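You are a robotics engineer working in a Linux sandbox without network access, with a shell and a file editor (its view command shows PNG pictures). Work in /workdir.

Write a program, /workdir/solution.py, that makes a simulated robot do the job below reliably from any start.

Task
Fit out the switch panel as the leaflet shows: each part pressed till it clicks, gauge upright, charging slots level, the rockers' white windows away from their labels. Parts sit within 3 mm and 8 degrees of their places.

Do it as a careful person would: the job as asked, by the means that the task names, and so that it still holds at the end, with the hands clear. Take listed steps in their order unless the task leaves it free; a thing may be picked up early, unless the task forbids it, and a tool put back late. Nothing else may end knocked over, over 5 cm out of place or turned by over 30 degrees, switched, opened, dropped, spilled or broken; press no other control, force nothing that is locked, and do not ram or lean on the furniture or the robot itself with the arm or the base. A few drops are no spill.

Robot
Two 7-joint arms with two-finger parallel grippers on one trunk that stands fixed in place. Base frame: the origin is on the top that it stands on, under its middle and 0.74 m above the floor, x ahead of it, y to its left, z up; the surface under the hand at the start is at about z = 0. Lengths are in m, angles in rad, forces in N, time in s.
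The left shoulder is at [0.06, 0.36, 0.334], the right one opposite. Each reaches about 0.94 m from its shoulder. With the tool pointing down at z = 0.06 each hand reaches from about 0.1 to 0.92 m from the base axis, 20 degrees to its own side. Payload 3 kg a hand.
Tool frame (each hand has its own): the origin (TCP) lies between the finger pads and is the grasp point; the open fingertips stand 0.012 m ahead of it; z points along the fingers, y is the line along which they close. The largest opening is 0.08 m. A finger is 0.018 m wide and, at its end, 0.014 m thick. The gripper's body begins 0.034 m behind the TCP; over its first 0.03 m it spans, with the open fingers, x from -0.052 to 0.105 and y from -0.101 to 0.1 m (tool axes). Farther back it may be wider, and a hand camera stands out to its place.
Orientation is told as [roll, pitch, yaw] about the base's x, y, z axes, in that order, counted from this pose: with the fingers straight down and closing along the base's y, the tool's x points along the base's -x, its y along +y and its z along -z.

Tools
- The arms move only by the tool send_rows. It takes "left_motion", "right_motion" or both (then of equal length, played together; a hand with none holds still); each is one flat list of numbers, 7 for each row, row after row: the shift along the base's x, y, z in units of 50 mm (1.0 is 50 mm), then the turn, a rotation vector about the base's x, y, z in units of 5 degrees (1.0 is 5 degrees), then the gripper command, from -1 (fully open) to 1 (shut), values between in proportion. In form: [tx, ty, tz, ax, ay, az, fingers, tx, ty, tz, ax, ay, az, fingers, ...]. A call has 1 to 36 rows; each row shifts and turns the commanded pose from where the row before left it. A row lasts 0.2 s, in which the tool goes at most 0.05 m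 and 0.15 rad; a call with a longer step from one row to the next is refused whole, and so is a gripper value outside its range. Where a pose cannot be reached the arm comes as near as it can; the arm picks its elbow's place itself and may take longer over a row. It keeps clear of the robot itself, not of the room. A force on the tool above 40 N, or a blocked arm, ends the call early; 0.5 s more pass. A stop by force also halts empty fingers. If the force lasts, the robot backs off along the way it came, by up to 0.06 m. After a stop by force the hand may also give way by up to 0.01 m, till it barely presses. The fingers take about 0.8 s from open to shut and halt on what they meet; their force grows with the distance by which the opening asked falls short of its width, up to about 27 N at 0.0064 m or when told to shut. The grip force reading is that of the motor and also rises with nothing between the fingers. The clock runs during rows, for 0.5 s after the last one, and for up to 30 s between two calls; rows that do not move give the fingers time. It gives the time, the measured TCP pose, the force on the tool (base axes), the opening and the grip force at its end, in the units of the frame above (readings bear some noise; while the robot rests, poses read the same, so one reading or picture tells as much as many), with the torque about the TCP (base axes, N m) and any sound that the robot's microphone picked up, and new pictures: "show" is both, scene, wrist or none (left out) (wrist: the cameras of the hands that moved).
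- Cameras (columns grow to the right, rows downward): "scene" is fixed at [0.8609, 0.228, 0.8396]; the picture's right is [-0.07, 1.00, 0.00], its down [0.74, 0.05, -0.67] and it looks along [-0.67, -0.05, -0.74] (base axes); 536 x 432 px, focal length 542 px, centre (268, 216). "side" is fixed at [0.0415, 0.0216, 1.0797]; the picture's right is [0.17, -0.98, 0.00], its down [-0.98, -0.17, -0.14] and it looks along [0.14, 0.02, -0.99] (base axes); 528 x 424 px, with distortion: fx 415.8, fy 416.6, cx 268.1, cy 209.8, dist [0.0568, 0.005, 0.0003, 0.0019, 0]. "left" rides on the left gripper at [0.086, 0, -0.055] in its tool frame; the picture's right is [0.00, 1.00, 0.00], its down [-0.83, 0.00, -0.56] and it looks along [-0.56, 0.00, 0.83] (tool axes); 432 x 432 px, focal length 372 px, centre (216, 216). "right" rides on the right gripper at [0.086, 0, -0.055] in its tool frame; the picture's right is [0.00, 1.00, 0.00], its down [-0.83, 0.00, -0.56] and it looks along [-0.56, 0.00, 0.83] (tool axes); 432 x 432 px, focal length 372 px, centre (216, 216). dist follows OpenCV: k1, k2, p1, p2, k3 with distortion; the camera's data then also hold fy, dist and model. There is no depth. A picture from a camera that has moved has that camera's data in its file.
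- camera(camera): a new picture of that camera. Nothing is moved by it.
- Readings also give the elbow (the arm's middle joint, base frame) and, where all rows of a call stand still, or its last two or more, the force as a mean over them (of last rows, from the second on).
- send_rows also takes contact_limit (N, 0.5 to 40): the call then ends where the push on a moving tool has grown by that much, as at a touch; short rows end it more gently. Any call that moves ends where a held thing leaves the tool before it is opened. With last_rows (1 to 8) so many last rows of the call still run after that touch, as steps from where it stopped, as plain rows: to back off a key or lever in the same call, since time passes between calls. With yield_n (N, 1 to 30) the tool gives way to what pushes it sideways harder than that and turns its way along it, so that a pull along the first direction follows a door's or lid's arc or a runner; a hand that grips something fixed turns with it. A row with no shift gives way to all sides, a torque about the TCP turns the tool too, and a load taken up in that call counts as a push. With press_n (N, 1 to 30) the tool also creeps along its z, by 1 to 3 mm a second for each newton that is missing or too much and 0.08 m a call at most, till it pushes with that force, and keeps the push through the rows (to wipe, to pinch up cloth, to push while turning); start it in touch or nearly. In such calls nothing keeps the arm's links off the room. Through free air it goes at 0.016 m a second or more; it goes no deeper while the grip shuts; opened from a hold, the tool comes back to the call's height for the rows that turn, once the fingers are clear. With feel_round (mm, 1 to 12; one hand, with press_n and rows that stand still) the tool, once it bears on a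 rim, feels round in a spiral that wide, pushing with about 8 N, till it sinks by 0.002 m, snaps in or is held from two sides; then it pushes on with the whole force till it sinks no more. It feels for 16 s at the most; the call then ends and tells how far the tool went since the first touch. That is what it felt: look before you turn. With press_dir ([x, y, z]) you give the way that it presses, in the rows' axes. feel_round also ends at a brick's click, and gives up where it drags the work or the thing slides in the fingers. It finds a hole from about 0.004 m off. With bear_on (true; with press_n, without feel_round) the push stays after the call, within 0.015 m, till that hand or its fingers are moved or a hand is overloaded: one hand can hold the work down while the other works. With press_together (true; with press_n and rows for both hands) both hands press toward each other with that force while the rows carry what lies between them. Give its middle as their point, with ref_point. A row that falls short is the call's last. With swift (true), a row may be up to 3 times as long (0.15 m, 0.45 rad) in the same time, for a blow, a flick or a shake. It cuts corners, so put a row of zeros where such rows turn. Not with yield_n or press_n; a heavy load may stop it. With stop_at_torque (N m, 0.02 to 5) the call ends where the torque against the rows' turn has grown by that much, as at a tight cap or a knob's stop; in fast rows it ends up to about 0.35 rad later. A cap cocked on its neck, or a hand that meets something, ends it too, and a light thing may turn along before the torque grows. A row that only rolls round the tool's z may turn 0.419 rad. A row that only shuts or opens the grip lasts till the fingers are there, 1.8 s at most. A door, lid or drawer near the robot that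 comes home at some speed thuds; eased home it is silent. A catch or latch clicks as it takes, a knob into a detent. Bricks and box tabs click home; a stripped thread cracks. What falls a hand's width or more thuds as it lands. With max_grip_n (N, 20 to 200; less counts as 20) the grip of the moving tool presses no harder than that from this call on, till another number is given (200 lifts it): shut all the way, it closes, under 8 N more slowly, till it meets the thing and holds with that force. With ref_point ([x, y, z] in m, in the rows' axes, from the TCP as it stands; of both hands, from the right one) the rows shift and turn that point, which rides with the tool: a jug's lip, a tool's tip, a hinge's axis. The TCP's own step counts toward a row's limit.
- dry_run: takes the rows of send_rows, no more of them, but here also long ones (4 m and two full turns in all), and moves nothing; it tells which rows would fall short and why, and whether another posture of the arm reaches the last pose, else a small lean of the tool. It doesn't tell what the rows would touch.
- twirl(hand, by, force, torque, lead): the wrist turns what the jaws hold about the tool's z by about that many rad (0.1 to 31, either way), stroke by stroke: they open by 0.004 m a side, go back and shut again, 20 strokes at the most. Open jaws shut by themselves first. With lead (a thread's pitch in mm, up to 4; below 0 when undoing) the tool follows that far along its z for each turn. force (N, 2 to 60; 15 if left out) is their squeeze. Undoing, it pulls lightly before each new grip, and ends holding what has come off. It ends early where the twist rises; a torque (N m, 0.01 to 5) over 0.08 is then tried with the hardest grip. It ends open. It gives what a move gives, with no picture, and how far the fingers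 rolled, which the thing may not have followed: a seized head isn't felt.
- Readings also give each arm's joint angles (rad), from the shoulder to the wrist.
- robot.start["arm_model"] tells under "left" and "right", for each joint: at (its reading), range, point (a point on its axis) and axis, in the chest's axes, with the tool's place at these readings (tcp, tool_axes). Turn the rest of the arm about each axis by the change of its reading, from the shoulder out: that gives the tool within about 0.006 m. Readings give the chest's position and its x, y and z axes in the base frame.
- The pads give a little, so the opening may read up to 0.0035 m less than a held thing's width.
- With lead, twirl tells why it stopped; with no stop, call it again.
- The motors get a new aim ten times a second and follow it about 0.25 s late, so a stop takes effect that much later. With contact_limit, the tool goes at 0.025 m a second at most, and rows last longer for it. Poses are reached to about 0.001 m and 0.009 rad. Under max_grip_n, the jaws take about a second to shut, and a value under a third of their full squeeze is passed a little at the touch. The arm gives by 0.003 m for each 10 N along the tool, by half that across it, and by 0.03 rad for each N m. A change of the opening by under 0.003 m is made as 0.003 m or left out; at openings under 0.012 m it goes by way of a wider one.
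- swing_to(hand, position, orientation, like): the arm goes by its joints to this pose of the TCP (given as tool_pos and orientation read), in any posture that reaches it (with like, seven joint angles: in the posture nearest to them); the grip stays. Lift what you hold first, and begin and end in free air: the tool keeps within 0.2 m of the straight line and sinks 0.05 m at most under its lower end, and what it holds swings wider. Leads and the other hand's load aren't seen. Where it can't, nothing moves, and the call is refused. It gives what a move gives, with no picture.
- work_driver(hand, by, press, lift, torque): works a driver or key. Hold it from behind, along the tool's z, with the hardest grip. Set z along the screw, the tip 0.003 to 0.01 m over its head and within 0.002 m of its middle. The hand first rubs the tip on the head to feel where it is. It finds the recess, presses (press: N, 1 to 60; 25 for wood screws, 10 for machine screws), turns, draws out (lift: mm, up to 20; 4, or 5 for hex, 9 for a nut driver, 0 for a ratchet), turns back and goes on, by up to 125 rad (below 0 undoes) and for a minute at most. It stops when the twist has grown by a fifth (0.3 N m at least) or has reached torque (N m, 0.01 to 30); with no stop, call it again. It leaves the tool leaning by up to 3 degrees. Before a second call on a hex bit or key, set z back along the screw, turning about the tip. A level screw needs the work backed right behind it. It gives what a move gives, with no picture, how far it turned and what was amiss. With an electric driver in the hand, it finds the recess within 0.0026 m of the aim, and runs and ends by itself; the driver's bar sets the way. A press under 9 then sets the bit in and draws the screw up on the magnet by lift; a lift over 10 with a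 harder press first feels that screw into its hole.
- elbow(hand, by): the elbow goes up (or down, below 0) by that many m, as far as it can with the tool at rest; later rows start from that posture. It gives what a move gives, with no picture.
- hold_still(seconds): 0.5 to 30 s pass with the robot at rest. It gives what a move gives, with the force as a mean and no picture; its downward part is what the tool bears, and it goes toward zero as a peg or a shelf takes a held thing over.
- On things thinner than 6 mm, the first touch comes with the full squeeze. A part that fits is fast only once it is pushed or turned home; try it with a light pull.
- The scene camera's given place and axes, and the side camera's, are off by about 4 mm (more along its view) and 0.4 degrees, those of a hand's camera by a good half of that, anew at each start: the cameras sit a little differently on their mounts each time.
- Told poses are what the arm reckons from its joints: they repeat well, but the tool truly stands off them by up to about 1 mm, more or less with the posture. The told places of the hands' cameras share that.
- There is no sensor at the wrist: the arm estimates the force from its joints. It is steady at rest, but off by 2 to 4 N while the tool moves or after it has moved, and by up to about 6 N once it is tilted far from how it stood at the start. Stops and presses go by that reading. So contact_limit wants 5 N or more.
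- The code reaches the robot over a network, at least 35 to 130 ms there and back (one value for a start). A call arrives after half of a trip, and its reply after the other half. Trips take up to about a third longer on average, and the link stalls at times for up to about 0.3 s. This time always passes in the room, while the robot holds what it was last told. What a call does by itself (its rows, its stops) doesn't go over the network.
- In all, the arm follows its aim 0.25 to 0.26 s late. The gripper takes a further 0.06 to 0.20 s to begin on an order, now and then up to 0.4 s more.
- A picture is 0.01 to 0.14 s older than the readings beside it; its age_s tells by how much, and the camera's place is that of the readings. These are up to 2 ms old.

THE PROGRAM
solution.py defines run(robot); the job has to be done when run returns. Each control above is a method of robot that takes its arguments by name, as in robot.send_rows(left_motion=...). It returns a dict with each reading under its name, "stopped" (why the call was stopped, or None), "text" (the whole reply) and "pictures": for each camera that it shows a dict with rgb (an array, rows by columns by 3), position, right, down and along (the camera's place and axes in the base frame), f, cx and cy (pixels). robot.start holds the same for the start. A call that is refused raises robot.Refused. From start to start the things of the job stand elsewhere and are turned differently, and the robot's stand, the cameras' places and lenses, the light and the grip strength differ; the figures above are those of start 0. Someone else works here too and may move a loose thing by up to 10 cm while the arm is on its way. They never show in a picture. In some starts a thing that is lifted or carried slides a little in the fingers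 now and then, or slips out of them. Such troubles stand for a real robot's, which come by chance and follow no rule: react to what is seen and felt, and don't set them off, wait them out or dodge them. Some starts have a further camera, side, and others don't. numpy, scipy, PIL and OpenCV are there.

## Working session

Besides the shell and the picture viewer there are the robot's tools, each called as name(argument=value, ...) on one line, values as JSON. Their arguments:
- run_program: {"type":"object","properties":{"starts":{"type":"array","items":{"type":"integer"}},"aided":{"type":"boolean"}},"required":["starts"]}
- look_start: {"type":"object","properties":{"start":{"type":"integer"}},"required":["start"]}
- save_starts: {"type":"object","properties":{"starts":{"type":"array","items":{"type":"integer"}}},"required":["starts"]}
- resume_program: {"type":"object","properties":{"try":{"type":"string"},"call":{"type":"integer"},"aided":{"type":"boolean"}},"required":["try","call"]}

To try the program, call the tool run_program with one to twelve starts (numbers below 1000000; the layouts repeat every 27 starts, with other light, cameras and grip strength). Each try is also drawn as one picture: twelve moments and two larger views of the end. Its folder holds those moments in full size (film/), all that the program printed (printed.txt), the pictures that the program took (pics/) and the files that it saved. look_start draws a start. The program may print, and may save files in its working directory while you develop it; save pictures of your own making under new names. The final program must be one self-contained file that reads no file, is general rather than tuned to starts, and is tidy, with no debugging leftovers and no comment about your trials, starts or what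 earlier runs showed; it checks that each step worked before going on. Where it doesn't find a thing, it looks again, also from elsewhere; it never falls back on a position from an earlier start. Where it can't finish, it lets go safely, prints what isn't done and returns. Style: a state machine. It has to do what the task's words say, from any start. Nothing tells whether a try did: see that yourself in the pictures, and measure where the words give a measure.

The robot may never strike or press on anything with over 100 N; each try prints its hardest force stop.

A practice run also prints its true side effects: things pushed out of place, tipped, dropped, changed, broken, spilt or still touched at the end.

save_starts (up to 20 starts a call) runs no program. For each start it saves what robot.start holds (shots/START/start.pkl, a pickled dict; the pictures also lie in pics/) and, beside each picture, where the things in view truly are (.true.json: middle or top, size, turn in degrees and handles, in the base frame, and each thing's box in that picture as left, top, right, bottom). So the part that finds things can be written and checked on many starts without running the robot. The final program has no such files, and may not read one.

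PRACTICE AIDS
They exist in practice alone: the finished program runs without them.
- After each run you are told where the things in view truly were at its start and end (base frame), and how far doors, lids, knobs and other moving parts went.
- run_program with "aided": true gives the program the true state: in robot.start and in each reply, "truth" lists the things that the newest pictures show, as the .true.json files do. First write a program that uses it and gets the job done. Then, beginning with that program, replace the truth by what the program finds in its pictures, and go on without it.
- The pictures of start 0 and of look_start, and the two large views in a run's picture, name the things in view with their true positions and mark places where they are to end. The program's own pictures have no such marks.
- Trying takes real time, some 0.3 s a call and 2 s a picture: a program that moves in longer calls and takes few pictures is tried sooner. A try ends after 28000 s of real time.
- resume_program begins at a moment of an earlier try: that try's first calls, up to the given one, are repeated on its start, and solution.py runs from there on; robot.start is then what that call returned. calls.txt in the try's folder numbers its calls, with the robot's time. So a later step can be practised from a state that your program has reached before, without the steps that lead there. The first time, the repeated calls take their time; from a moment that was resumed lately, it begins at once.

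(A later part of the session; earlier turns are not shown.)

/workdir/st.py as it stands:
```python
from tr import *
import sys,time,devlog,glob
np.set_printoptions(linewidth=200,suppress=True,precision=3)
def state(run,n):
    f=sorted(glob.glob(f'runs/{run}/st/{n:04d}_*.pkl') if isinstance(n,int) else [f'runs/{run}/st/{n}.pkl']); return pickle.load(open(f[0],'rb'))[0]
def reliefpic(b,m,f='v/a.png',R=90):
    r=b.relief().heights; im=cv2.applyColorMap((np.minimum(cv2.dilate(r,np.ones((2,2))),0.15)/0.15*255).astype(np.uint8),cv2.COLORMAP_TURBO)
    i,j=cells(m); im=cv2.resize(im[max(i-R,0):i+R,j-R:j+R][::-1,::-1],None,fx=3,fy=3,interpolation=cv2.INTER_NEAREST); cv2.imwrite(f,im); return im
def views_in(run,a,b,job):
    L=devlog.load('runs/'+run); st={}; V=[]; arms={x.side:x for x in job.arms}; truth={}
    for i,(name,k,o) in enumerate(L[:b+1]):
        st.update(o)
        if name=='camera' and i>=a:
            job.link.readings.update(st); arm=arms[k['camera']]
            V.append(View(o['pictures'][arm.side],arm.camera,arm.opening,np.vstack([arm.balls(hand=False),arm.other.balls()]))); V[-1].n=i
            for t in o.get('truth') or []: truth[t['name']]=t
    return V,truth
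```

```bash
cd /workdir && wc -l src/* && cat build.sh && cat src/j_plan.py
```

```text
   115 src/a_head.py
   171 src/b2_parts.py
   108 src/b_shapes.py
   117 src/c_arm.py
   215 src/d_view.py
   215 src/e_motion.py
   183 src/f_room.py
   244 src/g_find.py
   117 src/h_bench.py
   280 src/j_plan.py
   376 src/k_job.py
  2141 total
cd /workdir; cat src/a_head.py src/b_shapes.py src/b2_parts.py $(ls src/[c-y]_*.py | sort) > core.py; python3 -c "import core"
# ==================================================================================== planning

RISE = 0.06  # how far over its goal a hand stops for a look
HAND_OVER_COST, EASY_COST = 6, 8
MIDDLE = np.array([0.34, 0, 0])  # both arms work well about this place


@dataclass
class Move:
    """An arm's way to a pose at which it takes or leaves a part, and its opening on the way."""
    arm: Arm
    grasp: Grasp
    way: Way
    opening: float
    cost: float
    short: float = 0  # how far short of its seat the part has to be let go, for lack of room

    @property
    def tool(self):
        return self.way.path[-1]

    @property
    def rise(self):
        return self.way.path[-2][2, 3] - self.tool[2, 3]

    def resembles(self, arm, tool):
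        return arm is self.arm and np.all(np.less(gap(self.tool, tool), (0.02, 25 * DEG)))


@dataclass
class Meeting:
    """A hand-over: the giver's way to hold the part out, and the taker's move."""
    offer: Way
    take: Move
    cost: float


def cheapest(options, work_out, tries=80):
    """The cheapest result of working out options (least cost, ...), tried in the order of their least costs."""
    best = None
    for option in sorted(options, key=lambda option: option[0]):
        if best and (option[0] > best.cost - 0.5 or tries <= 0):
            break
        result = work_out(*option)
        tries -= 1
        if result and (not best or result.cost < best.cost):
            best = result
    return best


def hands_gap(tool, opening, other_tool, other_opening):
    return hand_gap(carry(inverse(other_tool) @ tool, np.vstack(hand_points(round(opening / MM)))), other_opening)


class Planner:
    """Plans for one part, on the bench as it is known now. Snags are the tool poses of failed moves, with their aversions."""

    def __init__(self, bench, arms, part, snags):
        self.bench, self.arms, self.part, self.snags = bench, arms, part, snags
        self.relief = bench.relief(without=part)
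        self.seatings, self.meetings = {}, {}

    def snag_cost(self, tools):
        """What tool poses cost for resembling those at which something went wrong."""
        nearness = [aversion * np.exp(-(((tools - T) * [2, 2, 2, 30]) ** 2).sum((-1, -2))) for T, aversion in self.snags]
        return sum(nearness, np.zeros(tools.shape[:-2]))

    def way_down(self, arm, tool, opening, load, rise):
        """A way that ends by going straight down to the tool pose from so high over it, or None."""
        hover = shift(z=rise) @ tool
        descents = [find_way(arm, [hover, tool], self.relief, stance, from_gate=False) for stance in arm.other.stances(tool[:3, 3])]
        if not any(descents):
            return None
        other_q = min(filter(None, descents), key=lambda descent: descent.cost).other_q
        outward, inward = (unit(v * [1, 1, 0]) for v in (hover[:3, 3] - arm.chain.shoulder, MIDDLE - hover[:3, 3]))
        for out, towards_middle in (0, 0), (0.1, 0), (0, 0.12), (0.1, 0.12), (0.06, 0), (0.15, 0), (0.06, 0.06), (0.06, 0.2), (0.12, -0.1):
            gate = shift(*(out * outward + towards_middle * inward)) @ hover
            gate = shift(z=max(0.03, 0.02 - self.relief.spare(gate, opening, TRANSIT, load)[0])) @ gate
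            if self.relief.spare(along([gate, hover], 0.01)[0], opening, TIGHT, load).min() > 0:
                way = find_way(arm, [gate, hover, tool], self.relief, other_q)
                if way:
                    return way

    def openings(self, tool, width):
        """The openings with which the fingers fit round a width at a tool pose, with their costs; the best first."""
        for room, play, cost in (EASY, 16 * MM, 0), (EASY, 10 * MM, 1), (TIGHT, 16 * MM, 2.5), (TIGHT, 8 * MM, 3.5):
            if self.relief.spare(tool, width + play, room)[0] > 0:
                yield width + play, cost

    def seating(self, arm, grasp, hold, like=None):
        """The move that puts the held part into its seat, or None. It can be asked to be like an earlier move."""
        def work_out(cost, tool, opening, short, rise):
            key = arm, rise, *np.round(tool[:3].ravel() + 1e-6, 3)
            if key not in self.seatings:
                self.seatings[key] = self.way_down(arm, tool, opening, carry(hold, self.part.shape.cloud[::3]), self.part.depth + rise)
            way = self.seatings[key]
            return way and Move(arm, grasp, way, opening, cost + way.cost, short)

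        options = []
        for angle in self.part.turns if grasp.kind == "head" else ():
            tool = self.bench.panel @ self.part.seat @ turn("z", angle * DEG) @ inverse(hold)
            for short in (0, 8 * MM) if not like or like.resembles(arm, tool) else ():
                fits = next(self.openings(shift(z=max(3 * MM, short)) @ tool, grasp.width), None)
                if fits:
                    cost = fits[1] / 2 + self.snag_cost(tool) + short / MM
                    options += [(cost, tool, fits[0], short, 0.035), (cost + 3, tool, fits[0], short, 0.015)]
                    break
        return cheapest(options, work_out)

    def can_seat(self):
        return any(self.seating(arm, grasp, inverse(grasp.tool)) for grasp in self.part.grasps for arm in self.arms)

    def takings(self, giver, hold, width):
        """The head grasps that the giver's hand leaves room for, with their least costs."""
        giving = inverse(hold)
        for grasp in self.part.grasps:
            if grasp.kind == "head":
                room = hands_gap(giving, width, grasp.tool, grasp.width + 14 * MM)
                camera_behind_giver = max(0, -grasp.tool[:3, 0] @ giving[:3, 2])
                if room > 3 * MM:
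                    yield grasp.cost + 3 * camera_behind_giver + 3 * ramp(room, 15 * MM, 3 * MM), grasp

    def offers(self, giver, hold):
        """Poses in which to hold the part out, its head towards the taker and both hands leaning alike."""
        x, y, z = -inverse(hold)[:3, 2]
        for ahead, across, bearing, lean in itertools.product((0, 0.07, -0.06), (0, -0.08, 0.08), (0, -30, 30, -55, 55), (0, -15, 15)):
            T = (shift(*MIDDLE) @ shift(ahead, across) @ turn("z", (bearing - 90 * giver.outward) * DEG) @ turn("y", np.arccos(z) / 2 + lean * DEG)
                 @ turn("z", np.pi - np.arctan2(y, x)))
            yield 8 * (abs(ahead) + abs(across)) + abs(bearing) / 50 + abs(lean) / 20, T

    def meeting(self, giver, grasp, hold):
        """The hand-over after which the other hand can seat the part, or None."""
        taker, load = giver.other, carry(hold, self.part.shape.cloud[::3])
        seatings = functools.lru_cache(None)(lambda head: self.seating(taker, head, inverse(head.tool)))
        takings = list(self.takings(giver, hold, grasp.width))

        def take(T, offer, cost, head):
            path = [T @ head.tool @ shift(z=-back) for back in (0.16, RISE, 0)]
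            opening = min(head.width + 14 * MM, WIDEST)
            if seatings(head) and self.relief.spare(path, opening, EASY).min() > 0.02:
                way = find_way(taker, path, self.relief, offer.postures[-1], hands_meet=True)
                return way and Move(taker, head, way, opening, cost + way.cost + seatings(head).cost + self.snag_cost(path[-1]))

        def meet(cost, T):
            height = max(0.2, 0.03 - self.relief.spare(T @ inverse(hold), grasp.width, TRANSIT, load)[0])
            T = shift(z=height) @ T
            offer = find_way(giver, [T @ inverse(hold) @ shift(z=-back) for back in (0.1, 0, 0)], self.relief, taker.parked)
            move = offer and cheapest(takings, functools.partial(take, T, offer), 8)
            return move and Meeting(offer, move, cost + offer.cost + move.cost)

        if any(seatings(head) for _, head in sorted(takings, key=lambda taking: taking[0])):
            least = min(cost for cost, _ in takings)
            return cheapest([(least + cost, T) for cost, T in self.offers(giver, hold)], meet, 6)

    def retake(self, giver, T, like):
        """The head grasp for the part as it is seen held out at T, nearly by the planned move; or None."""
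        options = [(gap(like.tool, T @ grasp.tool)[1], grasp) for _, grasp in self.takings(giver, giver.hold, giver.grasp.width)]
        for angle, grasp in sorted(options, key=lambda option: option[0]):
            if like.resembles(like.arm, T @ grasp.tool) and self.seating(like.arm, grasp, inverse(grasp.tool)):
                return grasp

    def sequel_cost(self, arm, grasp):
        """What it costs to get the part from this grasp into its seat; None if that cannot be done."""
        hold = inverse(grasp.tool)
        if grasp.kind == "head":
            seating = self.seating(arm, grasp, hold)
            return seating and seating.cost
        key = (arm, *np.round(np.r_[grasp.tool[2], grasp.width] + 1e-6, 3)) if self.part.round and not self.part.marks else (arm, grasp)
        if key not in self.meetings:
            self.meetings[key] = self.meeting(arm, grasp, hold)
        return self.meetings[key] and self.meetings[key].cost

    def reach_for(self, T, grasp, like):
        """The moves, one for each arm that can, which put the open fingers round the part resting at T."""
        tool, cloud = T @ grasp.tool, carry(inverse(grasp.tool), self.part.shape.cloud[::2])
        passing = (cloud - np.arange(0, 0.035, 0.005)[:, None, None] * tool[2, :3]).reshape(-1, 3)
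        fits = []
        for opening, cost in self.openings(tool, grasp.width):
            room = hand_gap(passing, opening)
            fits += [(cost + 5 * ramp(room, 3 * MM, 1.5 * MM), opening)] if room > 1.5 * MM else []
            if room > 3 * MM:
                break
        just_over = carry(T, self.part.shape.corners)[:, 2].max() - tool[2, 3] + 0.024
        for arm in self.arms if fits else ():
            cost, opening = min(fits)
            for rise, extra in ((RISE, 0), (just_over, 3)) if not like or like.resembles(arm, tool) else ():
                way = self.way_down(arm, tool, opening, cloud, rise)
                if way:
                    yield Move(arm, grasp, way, opening, grasp.cost + cost + extra + way.cost)
                    break

    def hopeful(self, tools, like):
        """Which tool poses pass a quick test of the hand against the bench and the robot's fixed parts."""
        chain = self.arms[0].chain
        fixed, hand = np.vstack([POST] + [arm.chain.foot for arm in self.arms]), chain.ball_links == 8
        body = carry(np.float32(tools), np.float32(hand_points(0)[0][::13]))
        keep = np.flatnonzero((body[..., 2] > self.relief.widened(TIGHT[2])[cells(body)]).all(1) & (tools[:, 2, 2] < -0.45))
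        keep = keep[ball_gap(carry(tools[keep], chain.ball_centres[hand]), chain.ball_radii[hand], fixed[:, :3], fixed[:, 3]) > BODY_GAP]
        return [index for index in keep if not like or like.resembles(like.arm, tools[index])]

    def pick(self, T, like=None, tries=16):
        """The move that picks the part at T so that it can be seated, or None."""
        def work_out(least, grasp):
            moves = [(move, self.sequel_cost(move.arm, grasp)) for move in self.reach_for(T, grasp, like)]
            moves = [replace(move, cost=move.cost + least - grasp.cost + sequel) for move, sequel in moves if sequel is not None]
            return min(moves, key=lambda move: move.cost, default=None)

        tools = T @ np.array([grasp.tool for grasp in self.part.grasps])
        rolls = abs(tools[:, 2, 1])
        costs = [grasp.cost + HAND_OVER_COST * (grasp.kind == "body") for grasp in self.part.grasps] + 6 * rolls + self.snag_cost(tools)
        return cheapest([(costs[index], self.part.grasps[index]) for index in self.hopeful(tools, like) if rolls[index] < 0.3], work_out, tries)

    def rough_pick(self, T, like=None):
        """A move that gets hold of the part at T somehow, to shift it on the bench; or None.

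        Tool poses are drawn at random. Until one works with ease, more are drawn round those that came the nearest.
        """
        def work_out(least, index):
            grasp = self.part.rough_grasp(inverse(T) @ tools[index])
            if grasp:
                lacks[index] = max(0, -self.relief.spare(T @ grasp.tool, grasp.width + 8 * MM, TIGHT)[0])
            moves = self.reach_for(T, grasp, like) if lacks[index] == 0 else ()
            return min((replace(move, cost=move.cost + least) for move in moves), key=lambda move: move.cost, default=None)

        middle, top = carry(T, self.part.shape.middle), carry(T, self.part.shape.corners)[:, 2].max()
        random, found = self.arms[0].random, []
        draws = np.column_stack([random.uniform(-np.pi, np.pi, 20000), random.triangular([-0.75, -0.5, -1.2, -1.2], 0, [1.25, 0.5, 1.2, 1.2], (20000, 4))])
        if like:
            draws[:, :3] = Rotation.from_matrix((like.tool @ DOWN)[:3, :3]).as_euler("ZYX") + 0.1 * random.normal(size=(20000, 3))
        for _ in range(6):
            yaw, pitch, roll, aside, rise = draws.T
            tools = turn("z", yaw) @ turn("y", pitch) @ turn("x", roll) @ DOWN
            tools[:, :3, 3] = middle + 10 * MM * aside[:, None] * tools[:, :3, 0]
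            tools[:, 2, 3] += 0.7 * (top - middle[2]) + 10 * MM * rise
            costs = abs(pitch) / (25 * DEG) + abs(roll) / (7 * DEG) + 2 * abs(aside) + abs(rise) + self.snag_cost(tools)
            lacks = np.ones(len(tools))
            hopeful = np.array(self.hopeful(tools, like), int)
            hopeful = np.r_[hopeful[np.argsort(costs[hopeful])][:200], random.permutation(hopeful)[:200]]
            found += filter(None, [cheapest([(costs[index], index) for index in set(hopeful)], work_out, 60 + 340 * bool(found))])
            if any(move.cost < EASY_COST for move in found) or not len(hopeful):
                break
            nearest = hopeful[np.argsort((lacks + costs * 0.3 * MM)[hopeful] + random.uniform(0, 5 * MM, len(hopeful)))[:40]]
            draws = draws[random.choice(nearest, 8000)] + random.normal(size=(8000, 5)) * [0.12, 0.15, 0.09, 0.25, 0.25]
        return min(found, key=lambda move: move.cost, default=None)

    def free_spots(self):
        """Bare places on the bench, those with much room and near the middle first."""
        room, airy = (ndimage.distance_transform_edt(self.relief.widened(1) < height) * CELL for height in (3 * MM, 50 * MM))
        places = cell_points()
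        merit = np.minimum(room, 0.055) + 0.4 * np.minimum(airy, 0.12) - 0.12 * np.linalg.norm((places - MIDDLE) * [1.5, 1, 0], axis=2)
        for centre, radius in ROBOT_FEET:
            merit -= 0.5 * np.maximum(radius + 0.1 - np.linalg.norm(places[..., :2] - centre, axis=2), 0)
        peaks = (merit == widen(merit, 12)) & (room > self.part.shape.radius + 4 * MM) & (places[..., 0] > 0.12)
        return places[peaks][np.argsort(-merit[peaks])[:8]]

    def laying(self, arm, grasp, hold):
        """The move that lays the held part down, if possible where it can be picked for seating; or None."""
        def awkwardness(rest):
            tool = rest @ inverse(hold)
            lowest = carry(tool, np.vstack(hand_points(round(grasp.width / MM) + 8)))[:, 2].min()
            return (lowest < 0.5 * MM, np.arccos(-tool[2, 2]) - 40 * DEG * (rest[2, 2] > 0.99))

        spins = turn("z", np.arange(0, 360, 5 if self.part.round else 90) * DEG)
        rests = np.concatenate([rest @ spins[::1 if self.part.body[1] == self.part.body[-1] else 2] for rest in self.part.rests])
        rest, load = min(rests, key=awkwardness), carry(hold, self.part.shape.cloud[::3])
        moves = []
        for rank, spot in enumerate(self.free_spots()):
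            for T in shift(*spot) @ turn("z", np.arange(0, 360, 30) * DEG) @ rest:
                tool = T @ inverse(hold)
                fits = next(self.openings(shift(z=2 * MM) @ tool, grasp.width), None)
                way = fits and self.way_down(arm, tool, fits[0], load, RISE)
                if way:
                    sequel = self.pick(T, tries=0)
                    cost = rank + fits[1] + way.cost + self.snag_cost(tool) + (sequel.cost if sequel else 100)
                    moves.append(Move(arm, grasp, way, fits[0], cost))
            if any(move.cost < 16 + 2 * rank for move in moves):
                break
        return min(moves, key=lambda move: move.cost, default=None)
```

```bash
cd /workdir && cat t91.py && cat t94.py
```

```text
from st import *
job=state('034_start56','0065_choose'); p=job.bench.parts[0]
for a in job.arms: a.random=np.random.default_rng(0)
def detail(arm,q,oq): return body_gap(arm,arm.chain.balls(q),arm.other.chain.body(oq))[0]
def show():
    for k in range(3):
        t0=time.time(); pl=job.planner(); m=pl.pick(p.pose) or pl.rough_pick(p.pose)
        print(m and (m.arm.side,m.grasp.kind,round(m.cost,1),np.round(m.tool[:3,3],3),np.round(m.tool[:3,2],2),np.round(m.tool[:3,0],2),np.round([detail(m.arm,q,m.way.other_q) for q in m.way.postures],3)),f'{time.time()-t0:.1f}s')
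show(); a=reliefpic(job.bench,p.pose[:3,3],R=130)
V,truth=views_in('034_start56',0,65,job); job.bench.study(V,[]); show()
b=reliefpic(job.bench,p.pose[:3,3],R=130); cv2.imwrite('v/a.png',np.hstack([a,b]))
from st import *
job=pickle.load(open('v/job56.pkl','rb')); p=job.bench.parts[0]
L=devlog.load('runs/034_start56'); lk=Link.__new__(Link); lk.readings=dict(L[0][2])
for a in job.arms: a.chain=Arm(lk,a.side).chain
pickle.dump(job,open('v/job56.pkl','wb'))
pl=job.planner(); T=p.pose; chain=job.arms[0].chain
fixed, hand = np.vstack([POST] + [arm.chain.foot for arm in job.arms]), chain.ball_links == 8
mid=carry(T,p.shape.middle); R=np.random.default_rng(0); out=[]
for k in range(12):
    d=R.uniform([-np.pi,-0.8,-0.8,-0.016,0.025],[np.pi,1.25,0.8,0.016,0.048],(20000,5))
    tools=turn('z',d[:,0])@turn('y',d[:,1])@turn('x',d[:,2])@DOWN; tools[:,:3,3]=mid+d[:,3:4]*tools[:,:3,0]; tools[:,2,3]+=d[:,4]-mid[2]
    H=np.array(pl.hopeful(tools,None),int)
    g=ball_gap(carry(tools[H],chain.ball_centres[hand]),chain.ball_radii[hand],fixed[:,:3],fixed[:,3])
    for i,gg in zip(H,g):
        r=p.rough_grasp(inverse(T)@tools[i])
        if r and pl.relief.spare(T@r.tool,r.width+8*MM,TIGHT)[0]>0: out.append((gg,d[i],r))
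print(len(out)); out.sort(key=lambda o:-o[0])
for gg,d,r in out[:200:5]:
    m=list(pl.reach_for(T,r,None))
    print(round(gg*1e3),np.round(d[:3]/DEG),np.round(d[3:]*1e3),'w',round(r.width*1e3),round(r.cost,1),[(x.arm.side,round(float(x.cost),1)) for x in m])
```

```bash
cd /workdir && cat src/k_job.py
```

```text
# =========================================================================== the state machine

# Where the left hand's camera stands in a survey, and what it looks at; the right hand mirrors this.
SURVEY = [((0.66, 0.62, 0.50), (0.33, 0.66, 0)), ((0.70, 0.36, 0.50), (0.33, 0.38, 0)), ((0.70, 0.10, 0.50), (0.33, 0.12, 0)),
          ((0.45, 0.14, 0.50), (0.33, 0.14, 0)), ((0.32, -0.02, 0.47), (0.25, 0.34, 0)), ((0.14, 0.10, 0.50), (0.36, 0.12, 0)),
          ((0.32, 0.36, 0.47), (0.22, 0.00, 0)), ((0.20, 0.42, 0.50), (0.38, 0.42, 0)), ((0.34, 0.28, 0.47), (0.27, 0.62, 0)),
          ((0.36, 0.68, 0.47), (0.27, 0.40, 0)), ((0.20, 0.70, 0.50), (0.30, 0.70, 0))]
MOST_SETBACKS = 12  # for one part
OVER_SEAT = 5 * MM  # how far over its seat a part is aligned
TOUCHES = np.array([(0, 0), (-1.8, 0), (1.8, 0), (0, 1.5), (0, -1.5)]) * MM  # where the hole is tried for, along and across the hand
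GOOD_MATCH, SURE_MATCH = 0.45, 0.55  # shares of edges that have to fit: in general, and for a plain part that is to be picked


class Job:
    """Each state is a method that gives the next state. A setback leads to the state `recover`."""

    def __init__(self, robot):
        self.link, self.bench = Link(robot), Bench()
        self.arms = [Arm(self.link, side) for side in ("left", "right")]
        self.arms[0].other, self.arms[1].other = self.arms[::-1]
        self.part = self.bench.parts[0]
        self.move = self.offer_way = None  # what is planned
        self.trouble, self.snags = None, []
        self.surveys = self.setbacks = self.setbacks_in_hand = self.misses = self.taps = self.clicks = 0
        self.faults = []

    def run(self):
        state = self.raise_hands
        while state:
            try:
                state = state()
            except Setback as trouble:
                self.trouble, state = trouble, self.recover

    # ------------------------------------------------------------------------------- helpers

    @property
    def holder(self):
        return next((arm for arm in self.arms if arm.part), None)

    def planner(self):
        return Planner(self.bench, self.arms, self.part, self.snags)

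    def park(self):
        relief = self.bench.relief()
        arms = sorted(self.arms, key=lambda arm: -arm.pose[1, 3] * arm.outward)
        with contextlib.suppress(Setback):
            arms[0].park(relief)
        for arm in arms[::-1]:
            arm.park(relief)

    def enter(self, arm, way):
        """Send one arm along a way, with the other one standing aside."""
        relief = self.bench.relief()
        try:
            arm.other.travel(way.other_q, relief)
        except Refusal:
            arm.park(relief)
            arm.other.travel(way.other_q, relief)
        arm.enter(way, relief)

    def look_from(self, arm, eye, target):
        """A view of the target from the eye, or None if the arm cannot get there."""
        relief = self.bench.relief()
        way = viewpoint(arm, eye, target, relief)
        with contextlib.suppress(Setback):
            if way:
                arm.travel(way.postures[0], relief)
                return arm.view()

    def see_seat(self, view, T):
        """The pose of the part's seat as a close view shows it, with the part at T; brings the panel's pose up to date."""
        bench, seat = self.bench, self.bench.panel @ self.part.seat
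        hidden = view.screen([(self.part.shape.solids, T)] + [(part.shape.solids, bench.panel @ part.seat) for part in bench.seated])
        seen, match = fit(PANEL, bench.panel, [(view, hidden)], seat, [3 * MM, 3 * MM, 1.5 * MM, 0.006, 0.006, 0.02])
        if match < GOOD_MATCH:
            raise Missing("the panel is not where it was")
        seen = seen @ self.part.seat
        bench.panel = shift(*seen[:2, 3], seat[2, 3]) @ turn("z", heading(seen)) @ inverse(self.part.seat)
        return seen

    def see_held(self, holder, *views):
        """The pose of a held part as close views from either hand show it; brings its hold up to date."""
        hands = [(hand_solids(round(arm.opening / MM)), arm.pose) for arm in self.arms]
        sights = [(view, view.screen([hand for arm, hand in zip(self.arms, hands) if arm.camera is not view.camera])) for view in views]
        look = functools.partial(fit, self.part.shape, holder.pose @ holder.hold, sights, holder.pose)
        T, match = look([3.5 * MM, 1.2 * MM, 3.5 * MM, 0.02, 0.1, 0.02])
        if match < 0.7:  # it may have slid a long way in the fingers
            slid_far = look([5 * MM, 1.2 * MM, 5 * MM, 0.02, 0.4, 0.02])
            T, match = slid_far if slid_far[1] > match + 0.12 else (T, match)
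        if match < GOOD_MATCH or not has_its_colour(self.part, T, views):
            raise Setback(f"the {self.part.name} cannot be made out in the {holder.side} hand")
        T = turned_by_marks(self.part, T, views)
        holder.hold = inverse(holder.pose) @ T
        return T

    def nearest_turn(self, seat, T):
        """The seat, turned in the permitted way that is nearest to the part's pose T."""
        if len(self.part.turns) > 4:
            return seat @ turn("z", heading(inverse(seat) @ T))
        return min(seat @ turn("z", np.array(self.part.turns) * DEG), key=lambda turned: gap(turned, T)[1])

    # -------------------------------------------------------------------------------- states

    def raise_hands(self):
        for arm in self.arms:
            arm.move(shift(z=max(0, 0.38 - arm.pose[2, 3])) @ arm.pose)
        return self.survey

    def survey(self):
        """Look at the whole bench from many sides, and closely round the place where a part was missed."""
        self.move, views = None, []
        self.park()
        random, place = np.random.default_rng(self.surveys), self.part.last_place
        ring = [] if place is None else carry(shift(*place[:2]) @ turn("z", np.arange(8) * 45 * DEG + self.surveys), np.array([[0.22, 0, 0.4], [0, 0, 0]]))
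        for arm in self.arms:
            stations = np.array(SURVEY) * [1, arm.outward, 1] + random.uniform(-1, 1, (len(SURVEY), 2, 3)) * [[min(self.surveys, 2) * 0.025], [0]]
            own = list(filter(None, (self.look_from(arm, *station) for station in stations)))
            if not own:
                raise Missing(f"the {arm.side} hand got no view of the bench")
            arm.camera.learn_bench(own)
            close = [self.look_from(arm, *station) for station in ring]
            ring = [station for station, view in zip(ring, close) if not view]
            views += own + list(filter(None, close))
            arm.park(self.bench.relief())
        self.surveys += 1
        self.bench.study(views, [arm.part for arm in self.arms])
        return self.choose

    def choose(self):
        """Plan how to pick the next part of the leaflet."""
        self.move, self.setbacks_in_hand = None, 0
        if self.holder:
            return self.decide
        part = next((part for part in self.bench.parts if not part.seated), None)
        if part is None:
            return self.finish
        if part is not self.part:
            self.part, self.setbacks, self.snags = part, 0, []
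        if part.pose is None:
            raise Missing(f"the {part.name} is not in sight")
        planner = self.planner()
        if not planner.can_seat():
            part.last_place = (self.bench.panel @ part.seat)[:3, 3]
            raise Missing(f"there is no room at the {part.name}'s seat")
        self.move = planner.pick(part.pose)
        if not self.move or planner.snag_cost(self.move.tool) > 20:
            self.move = planner.rough_pick(part.pose) or self.move
        if not self.move:
            self.bench.doubt(part)
            raise Missing(f"there is no room to pick the {part.name}")
        return self.approach

    def approach(self):
        self.move.arm.set_fingers(self.move.opening)
        self.enter(self.move.arm, self.move.way)
        return self.inspect

    def inspect(self):
        """Measure the part from just above it, and fit the planned move to it."""
        part, view = self.part, self.move.arm.view()
        middle = carry(part.pose, part.shape.middle)
        sigmas = [4 * MM, 4 * MM, 0.3 * MM, 0.005, 0.005, 0.08]
        T, match = fit(part.shape, part.pose, [(view, view.screen(self.bench.near(middle, part)))], shift(*middle), sigmas)
        if match < (GOOD_MATCH if part.marks else SURE_MATCH) or not has_its_colour(part, T, [view]):
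            self.bench.doubt(part)
            self.move = None
            raise Missing(f"the {part.name} is not where it was")
        part.pose = turned_by_marks(part, T, [view])
        planner = self.planner()
        self.move = (planner.rough_pick if self.move.grasp.kind == "rough" else planner.pick)(part.pose, like=self.move)
        if not self.move:
            raise Refusal(f"the {part.name} has to be picked another way")
        return self.pick

    def pick(self):
        arm, part = self.move.arm, self.part
        gate, hover, tool = self.move.way.path
        arm.rehearse(hover, tool, hover, gate)
        arm.set_fingers(self.move.opening)
        arm.way_out = [hover, gate]
        arm.move(hover, between(hover, tool, 0.3))
        arm.move(tool, contact_limit=10)
        arm.take(part, part.pose, self.move.grasp)
        part.pose = None
        arm.leave()
        return self.decide

    def decide(self):
        """Plan what to do with the held part: seat it, hand it over or else lay it down to be picked anew."""
        arm, planner = self.holder, self.planner()
        self.move = None
        if self.setbacks_in_hand < 3:
            self.move = planner.seating(arm, arm.grasp, arm.hold)
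            if self.move:
                return self.carry_to_seat
            meeting = arm.grasp.kind == "body" and planner.meeting(arm, arm.grasp, arm.hold)
            if meeting:
                self.offer_way, self.move = meeting.offer, meeting.take
                return self.hold_out
        return self.lay_down

    def hold_out(self):
        taker = self.move.arm
        self.enter(taker.other, self.offer_way)
        taker.set_fingers(self.move.opening)
        taker.enter(self.move.way, self.bench.relief())
        return self.hand_over

    def hand_over(self):
        """Both cameras measure the part twice while the taker comes to take its head; then the giver lets go."""
        taker, giver = self.move.arm, self.move.arm.other
        T = self.see_held(giver, giver.view(), taker.view())
        grasp = self.planner().retake(giver, T, self.move)
        if not grasp:
            raise Setback(f"the {self.part.name} has to be handed over another way")
        taker.set_fingers(min(grasp.width + 14 * MM, WIDEST))
        taker.move(T @ grasp.tool @ shift(z=-0.035))
        T = self.see_held(giver, giver.view(), taker.view())
        taker.way_out.insert(0, T @ grasp.tool @ shift(z=-0.035))
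        taker.move(taker.way_out[0], T @ grasp.tool, contact_limit=10)
        taker.take(self.part, T, grasp)
        giver.let_go(16 * MM)
        giver.leave()
        taker.leave()
        self.setbacks_in_hand = 0
        return self.decide

    def lay_down(self):
        arm, part = self.holder, self.part
        self.move = self.planner().laying(arm, arm.grasp, arm.hold)
        if not self.move:
            raise Missing(f"there is no room to lay the {part.name} down")
        self.enter(arm, self.move.way)
        arm.move(shift(z=0.02) @ self.move.tool)
        arm.push(shift(z=0.5 * MM) @ self.move.tool, contact_limit=7)
        laid = self.move.tool @ arm.hold
        arm.let_go(self.move.opening - arm.grasp.width)
        views = []
        for rise in 0.07, 0.12:
            arm.move(shift(z=rise) @ self.move.tool)
            views.append(arm.view())
        arm.way_out = arm.way_out[-1:]
        arm.leave()
        self.bench.find_again(part, laid[:3, 3] * [1, 1, 0], views)
        self.setbacks += 1
        return self.choose if self.setbacks <= MOST_SETBACKS else self.finish

    def carry_to_seat(self):
        self.enter(self.move.arm, self.move.way)
        self.misses = self.taps = 0
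        return self.sight

    def sight(self):
        """From well above, measure how the part is held and where its seat is, and fit the planned move to that."""
        arm, view = self.move.arm, self.move.arm.view()
        T = self.see_held(arm, view)
        seat = self.see_seat(view, T)
        move = self.planner().seating(arm, arm.grasp, arm.hold, like=self.move)
        if not (move and self.part.marks_read):
            raise Setback(f"the {self.part.name} cannot be seated as it is held")
        gate, hover, tool = move.way.path
        arm.rehearse(hover, tool, hover, gate)
        self.move, arm.way_out = move, [hover, gate]
        goal = self.nearest_turn(seat, move.tool @ arm.hold) @ shift(z=self.part.depth + OVER_SEAT) @ inverse(T) @ arm.aim
        arm.move(shift(z=move.rise - self.part.depth - OVER_SEAT) @ goal, shift(z=0.01) @ goal)
        arm.move(goal, contact_limit=10)
        return self.align

    def align(self):
        """Bring the part's tip just over its seat, measuring both in the same pictures."""
        arm = self.move.arm
        for _ in range(4):
            view = arm.view()
            T = self.see_held(arm, view)
            goal = self.nearest_turn(self.see_seat(view, T), T) @ shift(z=self.part.depth + OVER_SEAT)
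            tip = shift(z=-self.part.depth * self.part.has_stem)
            error = step_of(inverse(goal @ tip) @ T @ tip)
            if np.hypot(*error[:2]) < 0.6 * MM and abs(error[2]) < 2 * MM and np.linalg.norm(error[3:]) < 1.2 * DEG:
                break
            goal = goal @ inverse(T) @ arm.aim
            arm.move(shift(z=8 * MM) @ goal, shift(z=4 * MM) @ goal, goal)
        return self.lower

    def lower(self):
        """Lower the part into its seat. While it bears on the rim, lift it and try a little to each side; then align it anew."""
        arm, over = self.move.arm, self.move.arm.aim
        drop = self.part.depth + OVER_SEAT - max(2.5 * MM, self.move.short)
        across = unit(over[:3, 1] * [1, 1, 0])
        self.clicks = self.link.clicks
        for aside in TOUCHES @ [np.cross([0, 0, 1], across), across]:
            if aside.any():
                arm.push(shift(*aside) @ over)
            if arm.sink(shift(z=-drop) @ shift(*aside) @ over):
                return self.press
            arm.push(shift(z=over[2, 3] - arm.aim[2, 3]) @ arm.aim)
        self.misses += 1
        if self.misses > 1:
            raise Setback(f"the {self.part.name} does not go into its seat")
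        return self.align

    def press(self):
        arm = self.move.arm
        if not self.move.short:
            arm.press(self.clicks, 27)
        self.part.pose = shift(z=-self.move.short) @ arm.pose @ arm.hold
        arm.let_go(self.move.opening - arm.grasp.width)
        arm.move(shift(z=min(0.05, self.move.rise) - self.move.short) @ arm.aim)
        return self.check

    def check(self):
        """See that the part sits as it should. One that has not clicked is pressed with the fingertips or picked anew."""
        arm, part, view = self.move.arm, self.part, self.move.arm.view()
        clicked = self.link.clicks > self.clicks
        try:
            seat = self.see_seat(view, part.pose)
        finally:
            part.seated = clicked
        T, match = fit(part.shape, self.nearest_turn(seat, part.pose), [(view, view.screen())], seat, [0.7 * MM, 0.7 * MM, 2 * MM, 0.02, 0.02, 0.02])
        T = turned_by_marks(part, T, [view])
        distance, angle = gap(self.nearest_turn(seat, T), T)
        print(f"{part.name}: {'clicked' if clicked else 'no click'}, {distance / MM:.1f} mm and {angle / DEG:.1f} degrees from its place")
        if clicked:
            if match > GOOD_MATCH and (distance > 3 * MM or angle > 8 * DEG):
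                self.faults.append(f"the {part.name} does not sit true")
            arm.leave()
            return self.choose
        part.pose = self.bench.panel @ part.seat @ inverse(seat) @ T
        if self.taps < 2 and distance < 5 * MM and angle < 6 * DEG:
            return self.tap
        raise Setback(f"the {part.name} has not clicked")

    def tap(self):
        """Press on the part's top with the shut fingers."""
        arm, over = self.move.arm, self.move.arm.aim
        self.taps += 1
        arm.set_fingers(0)
        top = carry(self.part.pose, np.array([0, 0, self.part.shape.corners[:, 2].max()]))
        tips = carry(arm.aim, np.array([[-8 * MM, 0, TIP], [0, 0, TIP + MM], [8 * MM, 0, TIP]]))
        touch = shift(*(top - tips[tips[:, 2].argmin()])) @ arm.aim
        arm.move(shift(z=0.015) @ touch)
        arm.push(shift(z=-4 * MM) @ touch, contact_limit=6)
        arm.press(self.clicks, 45, 2.2 * MM * self.taps)
        arm.move(over)
        arm.set_fingers(self.move.opening)
        return self.check

    def recover(self):
        """Get both arms into free air, and go on from what is known then."""
        print(f"Setback: {self.trouble}.")
        self.setbacks += self.trouble.burden
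        self.setbacks_in_hand += self.trouble.burden
        if self.move:
            self.snags.append((self.move.tool, self.trouble.aversion))
            self.move = None
        if self.setbacks > MOST_SETBACKS + 3:
            return self.report
        for arm in sorted(self.arms, key=lambda arm: bool(arm.part)):
            arm.leave()
        if self.setbacks > MOST_SETBACKS:
            return self.lay_down if self.holder else self.finish
        if isinstance(self.trouble, Missing) or self.bench.panel is None:
            return self.survey
        return self.decide if self.holder else self.choose

    def finish(self):
        self.park()
        return self.report

    def report(self):
        faults = self.faults + [f"the {part.name} is not fitted" for part in self.bench.parts if not part.seated]
        print("Not done: " + "; ".join(faults) + "." if faults else "All parts are fitted and have clicked.")


def run(robot):
    Job(robot).run()
```

```bash
cd /workdir && cat src/e_motion.py && sed -n '/def rough_grasp/,/^$/p' src/b2_parts.py && cat st.py
```

```text
# ====================================================================================== motion

SIDEWAYS_GIVE = 0.15 * MM  # by how much the arm gives for each newton across the tool


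class Link:
    """The robot's controls, with its latest readings and the clicks that it has heard."""

    def __init__(self, robot):
        self.robot, self.readings, self.clicks = robot, dict(robot.start), 0

    def call(self, control, **arguments):
        try:
            reply = getattr(self.robot, control)(**arguments)
        except self.robot.Refused as refusal:
            raise Refusal(f"{control} was refused: {refusal}") from None
        self.readings.update(reply)
        self.clicks += any(sound in str(reply.get("heard")) for sound in ("snap", "click"))
        return reply


class Arm:
    """One arm: its readings, its commanded pose (aim), what it holds, and its elementary moves."""

    def __init__(self, link, side):
        self.link, self.side, self.camera = link, side, Camera()
        chest = pose(link.readings["chest position"], np.transpose(link.readings["chest axes"]))
        self.chain = Chain(link.readings["arm_model"][side], chest)
        self.aim, self.grip = self.pose, -1.0
        self.part = self.hold = self.grasp = None  # the held part, its pose in the tool frame and how it was taken
        self.way_out = []  # the poses through which it gets back into free air
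        self.other, self.random = None, np.random.default_rng(0)
        self.outward = np.sign(self.chain.shoulder[1])
        self.parked = np.array([1.2 * self.outward * self.chain.signs[0], -0.45, 0, 2.1, 0, 1.45, -0.8])

    def reading(self, name):
        return np.array(self.link.readings[f"{self.side}_{name}"])

    @property
    def pose(self):
        return pose(self.reading("tool_pos"), Rotation.from_euler("xyz", self.reading("orientation")).as_matrix() @ DOWN[:3, :3])

    @property
    def q(self):
        return self.reading("joint angles")

    @property
    def opening(self):
        return float(self.reading("width"))

    @property
    def load(self):
        """Points of the held part in the tool frame."""
        return carry(self.hold, self.part.shape.cloud[::3]) if self.part else np.zeros((0, 3))

    def balls(self, hand=True):
        """The arm and its load as rows of centre and radius."""
        load = [(*carry(self.pose @ self.hold, self.part.shape.middle), self.part.shape.radius)] if self.part else []
        return np.vstack([self.chain.body(self.q, hand), *load])

    def call(self, control, **arguments):
        """Use a control that moves; tells why it stopped, if it did. Notices when the held part is gone."""
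        stopped = self.link.call(control, **arguments)["stopped"]
        if self.part and self.opening < 0.4 * self.grasp.width:
            part, self.part, self.aim = self.part, None, self.pose
            part.last_place = self.pose[:3, 3]
            raise Missing(f"the {part.name} slipped out of the {self.side} hand")
        return stopped

    def rows(self, goals, pace):
        rows, start = [], self.aim
        for goal in goals:
            move = np.concatenate([goal[:3, 3] - start[:3, 3], Rotation.from_matrix(goal[:3, :3] @ start[:3, :3].T).as_rotvec()])
            count = int(np.ceil(max(np.linalg.norm(move[:3]) / pace, np.linalg.norm(move[3:]) / min(0.14, 8 * pace), 0.5)))
            rows += [[*(move[:3] / count / 0.05), *(move[3:] / count / (5 * DEG)), self.grip]] * count
            start = goal
        return rows

    def send(self, rows, **options):
        """Play rows; tells why they were stopped, if they were."""
        for first in range(0, len(rows), 36):
            motion = np.ravel(rows[first:first + 36]).tolist()
            stopped = self.call("send_rows", **{self.side + "_motion": motion}, **options)
            if stopped:
                return stopped

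    def push(self, *goals, pace=0.025, rest=0, **options):
        """Command straight lines through the goals, whatever the tool meets; tells why it stopped, if it did."""
        stopped = self.send(self.rows(goals, pace) + [[0] * 6 + [self.grip]] * rest, **options)
        self.aim = self.pose if stopped else goals[-1]
        return stopped

    def move(self, *goals, **options):
        """Go through free air along straight lines."""
        stopped = self.push(*goals, **options)
        distance, angle = gap(self.pose, goals[-1])
        if stopped or distance > 4 * MM or angle > 2 * DEG:
            self.aim = self.pose
            raise Bump(f"the {self.side} arm was {stopped}") if stopped else Stall(f"the {self.side} arm fell short")

    def rehearse(self, *goals):
        """Have the robot check that it can follow straight lines through the goals."""
        text = self.link.call("dry_run", **{self.side + "_motion": np.ravel(self.rows(goals, 0.03)[:36]).tolist()})["text"]
        if "fall short" in text:
            raise Refusal(f"the {self.side} arm cannot follow the planned way")

    def swing(self, q):
        """Go to a nearby posture by the joints."""
        goal = self.chain.tool(q)
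        orientation = Rotation.from_matrix(goal[:3, :3] @ DOWN[:3, :3]).as_euler("xyz")
        stopped = self.call("swing_to", hand=self.side, position=goal[:3, 3].tolist(), orientation=orientation.tolist(), like=q.tolist())
        self.aim = goal
        if stopped or gap(self.pose, goal)[0] > 10 * MM:
            self.aim = self.pose
            raise Bump(f"the {self.side} arm's swing was {stopped}") if stopped else Stall(f"the {self.side} arm's swing fell short")

    def swing_somehow(self, q, splits=2):
        """Swing; if the robot finds no way, go in shorter swings or else in straight lines."""
        try:
            self.swing(q)
        except Refusal:
            if not splits:
                return self.move(self.chain.tool((self.q + q) / 2), self.chain.tool(q))
            self.swing_somehow((self.q + q) / 2, splits - 1)
            self.swing_somehow(q, splits - 1)

    def work_free(self, relief):
        """Try short swings through clear room, in random directions, until the robot makes one."""
        needed = np.minimum(swing_margins(self, self.q[None], relief) - 3 * MM, 0)
        for q in self.q + 0.15 * (self.parked - self.q) + 0.2 * self.random.normal(size=(60, 7)):
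            if self.chain.slack(q) > 0.1 and (swing_margins(self, sweep(self.q, q), relief) > needed).all():
                with contextlib.suppress(Refusal):
                    return self.swing(q)

    def set_fingers(self, opening):
        self.grip = float(np.clip(1 - 2 * opening / WIDEST, -1, 1))
        self.push(self.aim, rest=1)

    def take(self, part, T, grasp):
        """Shut the fingers on the part at T; where they find another width than its own, open them again."""
        opening = self.opening
        self.set_fingers(0)
        if not -(0.45 * grasp.width if grasp.kind == "rough" else 4 * MM) < self.opening - grasp.width < 1.5 * MM:
            found = self.opening
            self.set_fingers(opening)
            raise Setback(f"the {self.side} fingers found {found / MM:.0f} mm, not the {part.name}")
        hold = inverse(self.pose) @ T
        self.part, self.grasp, self.hold = part, grasp, shift(y=-hold[1, 3]) @ hold

    def let_go(self, room):
        self.part = None
        self.set_fingers(self.opening + room)

    def travel(self, q, relief, retries=3):
        """Go to a posture along a clear route; an arm that stalls on it works itself free and takes a new route."""
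        try:
            if np.any(np.greater(gap(self.pose, self.chain.tool(q)), (5 * MM, 2 * DEG))) or abs(self.q - q).max() > 0.3:
                for posture in find_route(self, q, relief):
                    self.swing_somehow(posture)
        except Stall:
            if not retries:
                raise
            self.work_free(relief)
            self.travel(q, relief, retries - 1)

    def park(self, relief):
        self.travel(self.parked, relief)

    def stances(self, place):
        """Postures that leave the other hand room at a place. If that is close by, they are upright, with the shoulder's narrow side to it."""
        x, y, _ = place - self.chain.shoulder
        if np.hypot(x, y) > 0.24:
            return [self.parked]
        bearings = (np.arctan2(y * self.outward, x) - np.array([0, 25, 50]) * DEG + 60 * DEG) % np.pi - 60 * DEG
        return [np.array([bearing * self.outward * self.chain.signs[0], -0.35, 0, 1.1, 0, 1.45, -0.8]) for bearing in bearings]

    def enter(self, way, relief):
        """Go to the way's gate and on to its last pose but one."""
        self.travel(way.postures[0], relief)
        self.rehearse(*way.path, *way.path[-2::-1])
        self.way_out = way.path[-2::-1]
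        self.move(*way.path[:-1])

    def leave(self):
        """Go back into free air."""
        stopped = self.way_out and self.push(*self.way_out)
        if stopped:
            raise Setback(f"the {self.side} arm was stopped on its way out: {stopped}")
        self.way_out = []

    def sink(self, goal):
        """Go straight down to the goal for as long as light pushes get on; tells whether the tool came near it."""
        for _ in range(4):
            height = self.pose[2, 3]
            self.push(goal, pace=1.5 * MM, contact_limit=8)
            if self.pose[2, 3] < goal[2, 3] + 3.5 * MM:
                return True
            if height - self.pose[2, 3] < 2 * MM:
                break
        return False

    def press(self, clicks, most, step=2.2 * MM):
        """Push straight down, harder step by step, until more than so many clicks have been heard; then ease off."""
        at_rest = self.reading("contact_force")
        for _ in range(14):
            force = self.reading("contact_force") - at_rest
            if self.link.clicks > clicks or force[2] > most or self.push(shift(*force[:2] * SIDEWAYS_GIVE, -step) @ self.aim):
                break
        self.push(self.pose)

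    def view(self):
        picture = self.link.call("camera", camera=self.side)["pictures"][self.side]
        return View(picture, self.camera, self.opening, np.vstack([self.balls(hand=False), self.other.balls()]))


    def rough_grasp(self, tool):
        """The grasp that the fingers get if they shut at about this pose, or None if they would glance off."""
        x, y, z = carry(inverse(tool), self.shape.cloud).T
        sure, possible = ((abs(x) < 8.5 * MM + more) & (z < TIP - 1.5 * MM + more) for more in (-2 * MM, 2 * MM))
        if sure.sum() > 20 and z.min() > -28 * MM:
            low, high = y[possible].min(), y[possible].max()
            slope = max(y[sure].min() - low, high - y[sure].max()) / (4 * MM)
            if slope < (0.35 if self.round else 0.55) and high - low < WIDEST - 10 * MM:
                return Grasp(tool @ shift(y=(low + high) / 2), high - low, "rough", 5 * slope + 3 * ramp(TIP - z[sure].min(), 9 * MM, 4 * MM))

from tr import *
import sys,time,devlog,glob
np.set_printoptions(linewidth=200,suppress=True,precision=3)
def state(run,n):
    f=sorted(glob.glob(f'runs/{run}/st/{n:04d}_*.pkl') if isinstance(n,int) else [f'runs/{run}/st/{n}.pkl']); return pickle.load(open(f[0],'rb'))[0]
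def reliefpic(b,m,f='v/a.png',R=90):
    r=b.relief().heights; im=cv2.applyColorMap((np.minimum(cv2.dilate(r,np.ones((2,2))),0.15)/0.15*255).astype(np.uint8),cv2.COLORMAP_TURBO)
    i,j=cells(m); im=cv2.resize(im[max(i-R,0):i+R,j-R:j+R][::-1,::-1],None,fx=3,fy=3,interpolation=cv2.INTER_NEAREST); cv2.imwrite(f,im); return im
def views_in(run,a,b,job):
    L=devlog.load('runs/'+run); st={}; V=[]; arms={x.side:x for x in job.arms}; truth={}
    for i,(name,k,o) in enumerate(L[:b+1]):
        st.update(o)
        if name=='camera' and i>=a:
            job.link.readings.update(st); arm=arms[k['camera']]
            V.append(View(o['pictures'][arm.side],arm.camera,arm.opening,np.vstack([arm.balls(hand=False),arm.other.balls()]))); V[-1].n=i
            for t in o.get('truth') or []: truth[t['name']]=t
    return V,truth
```

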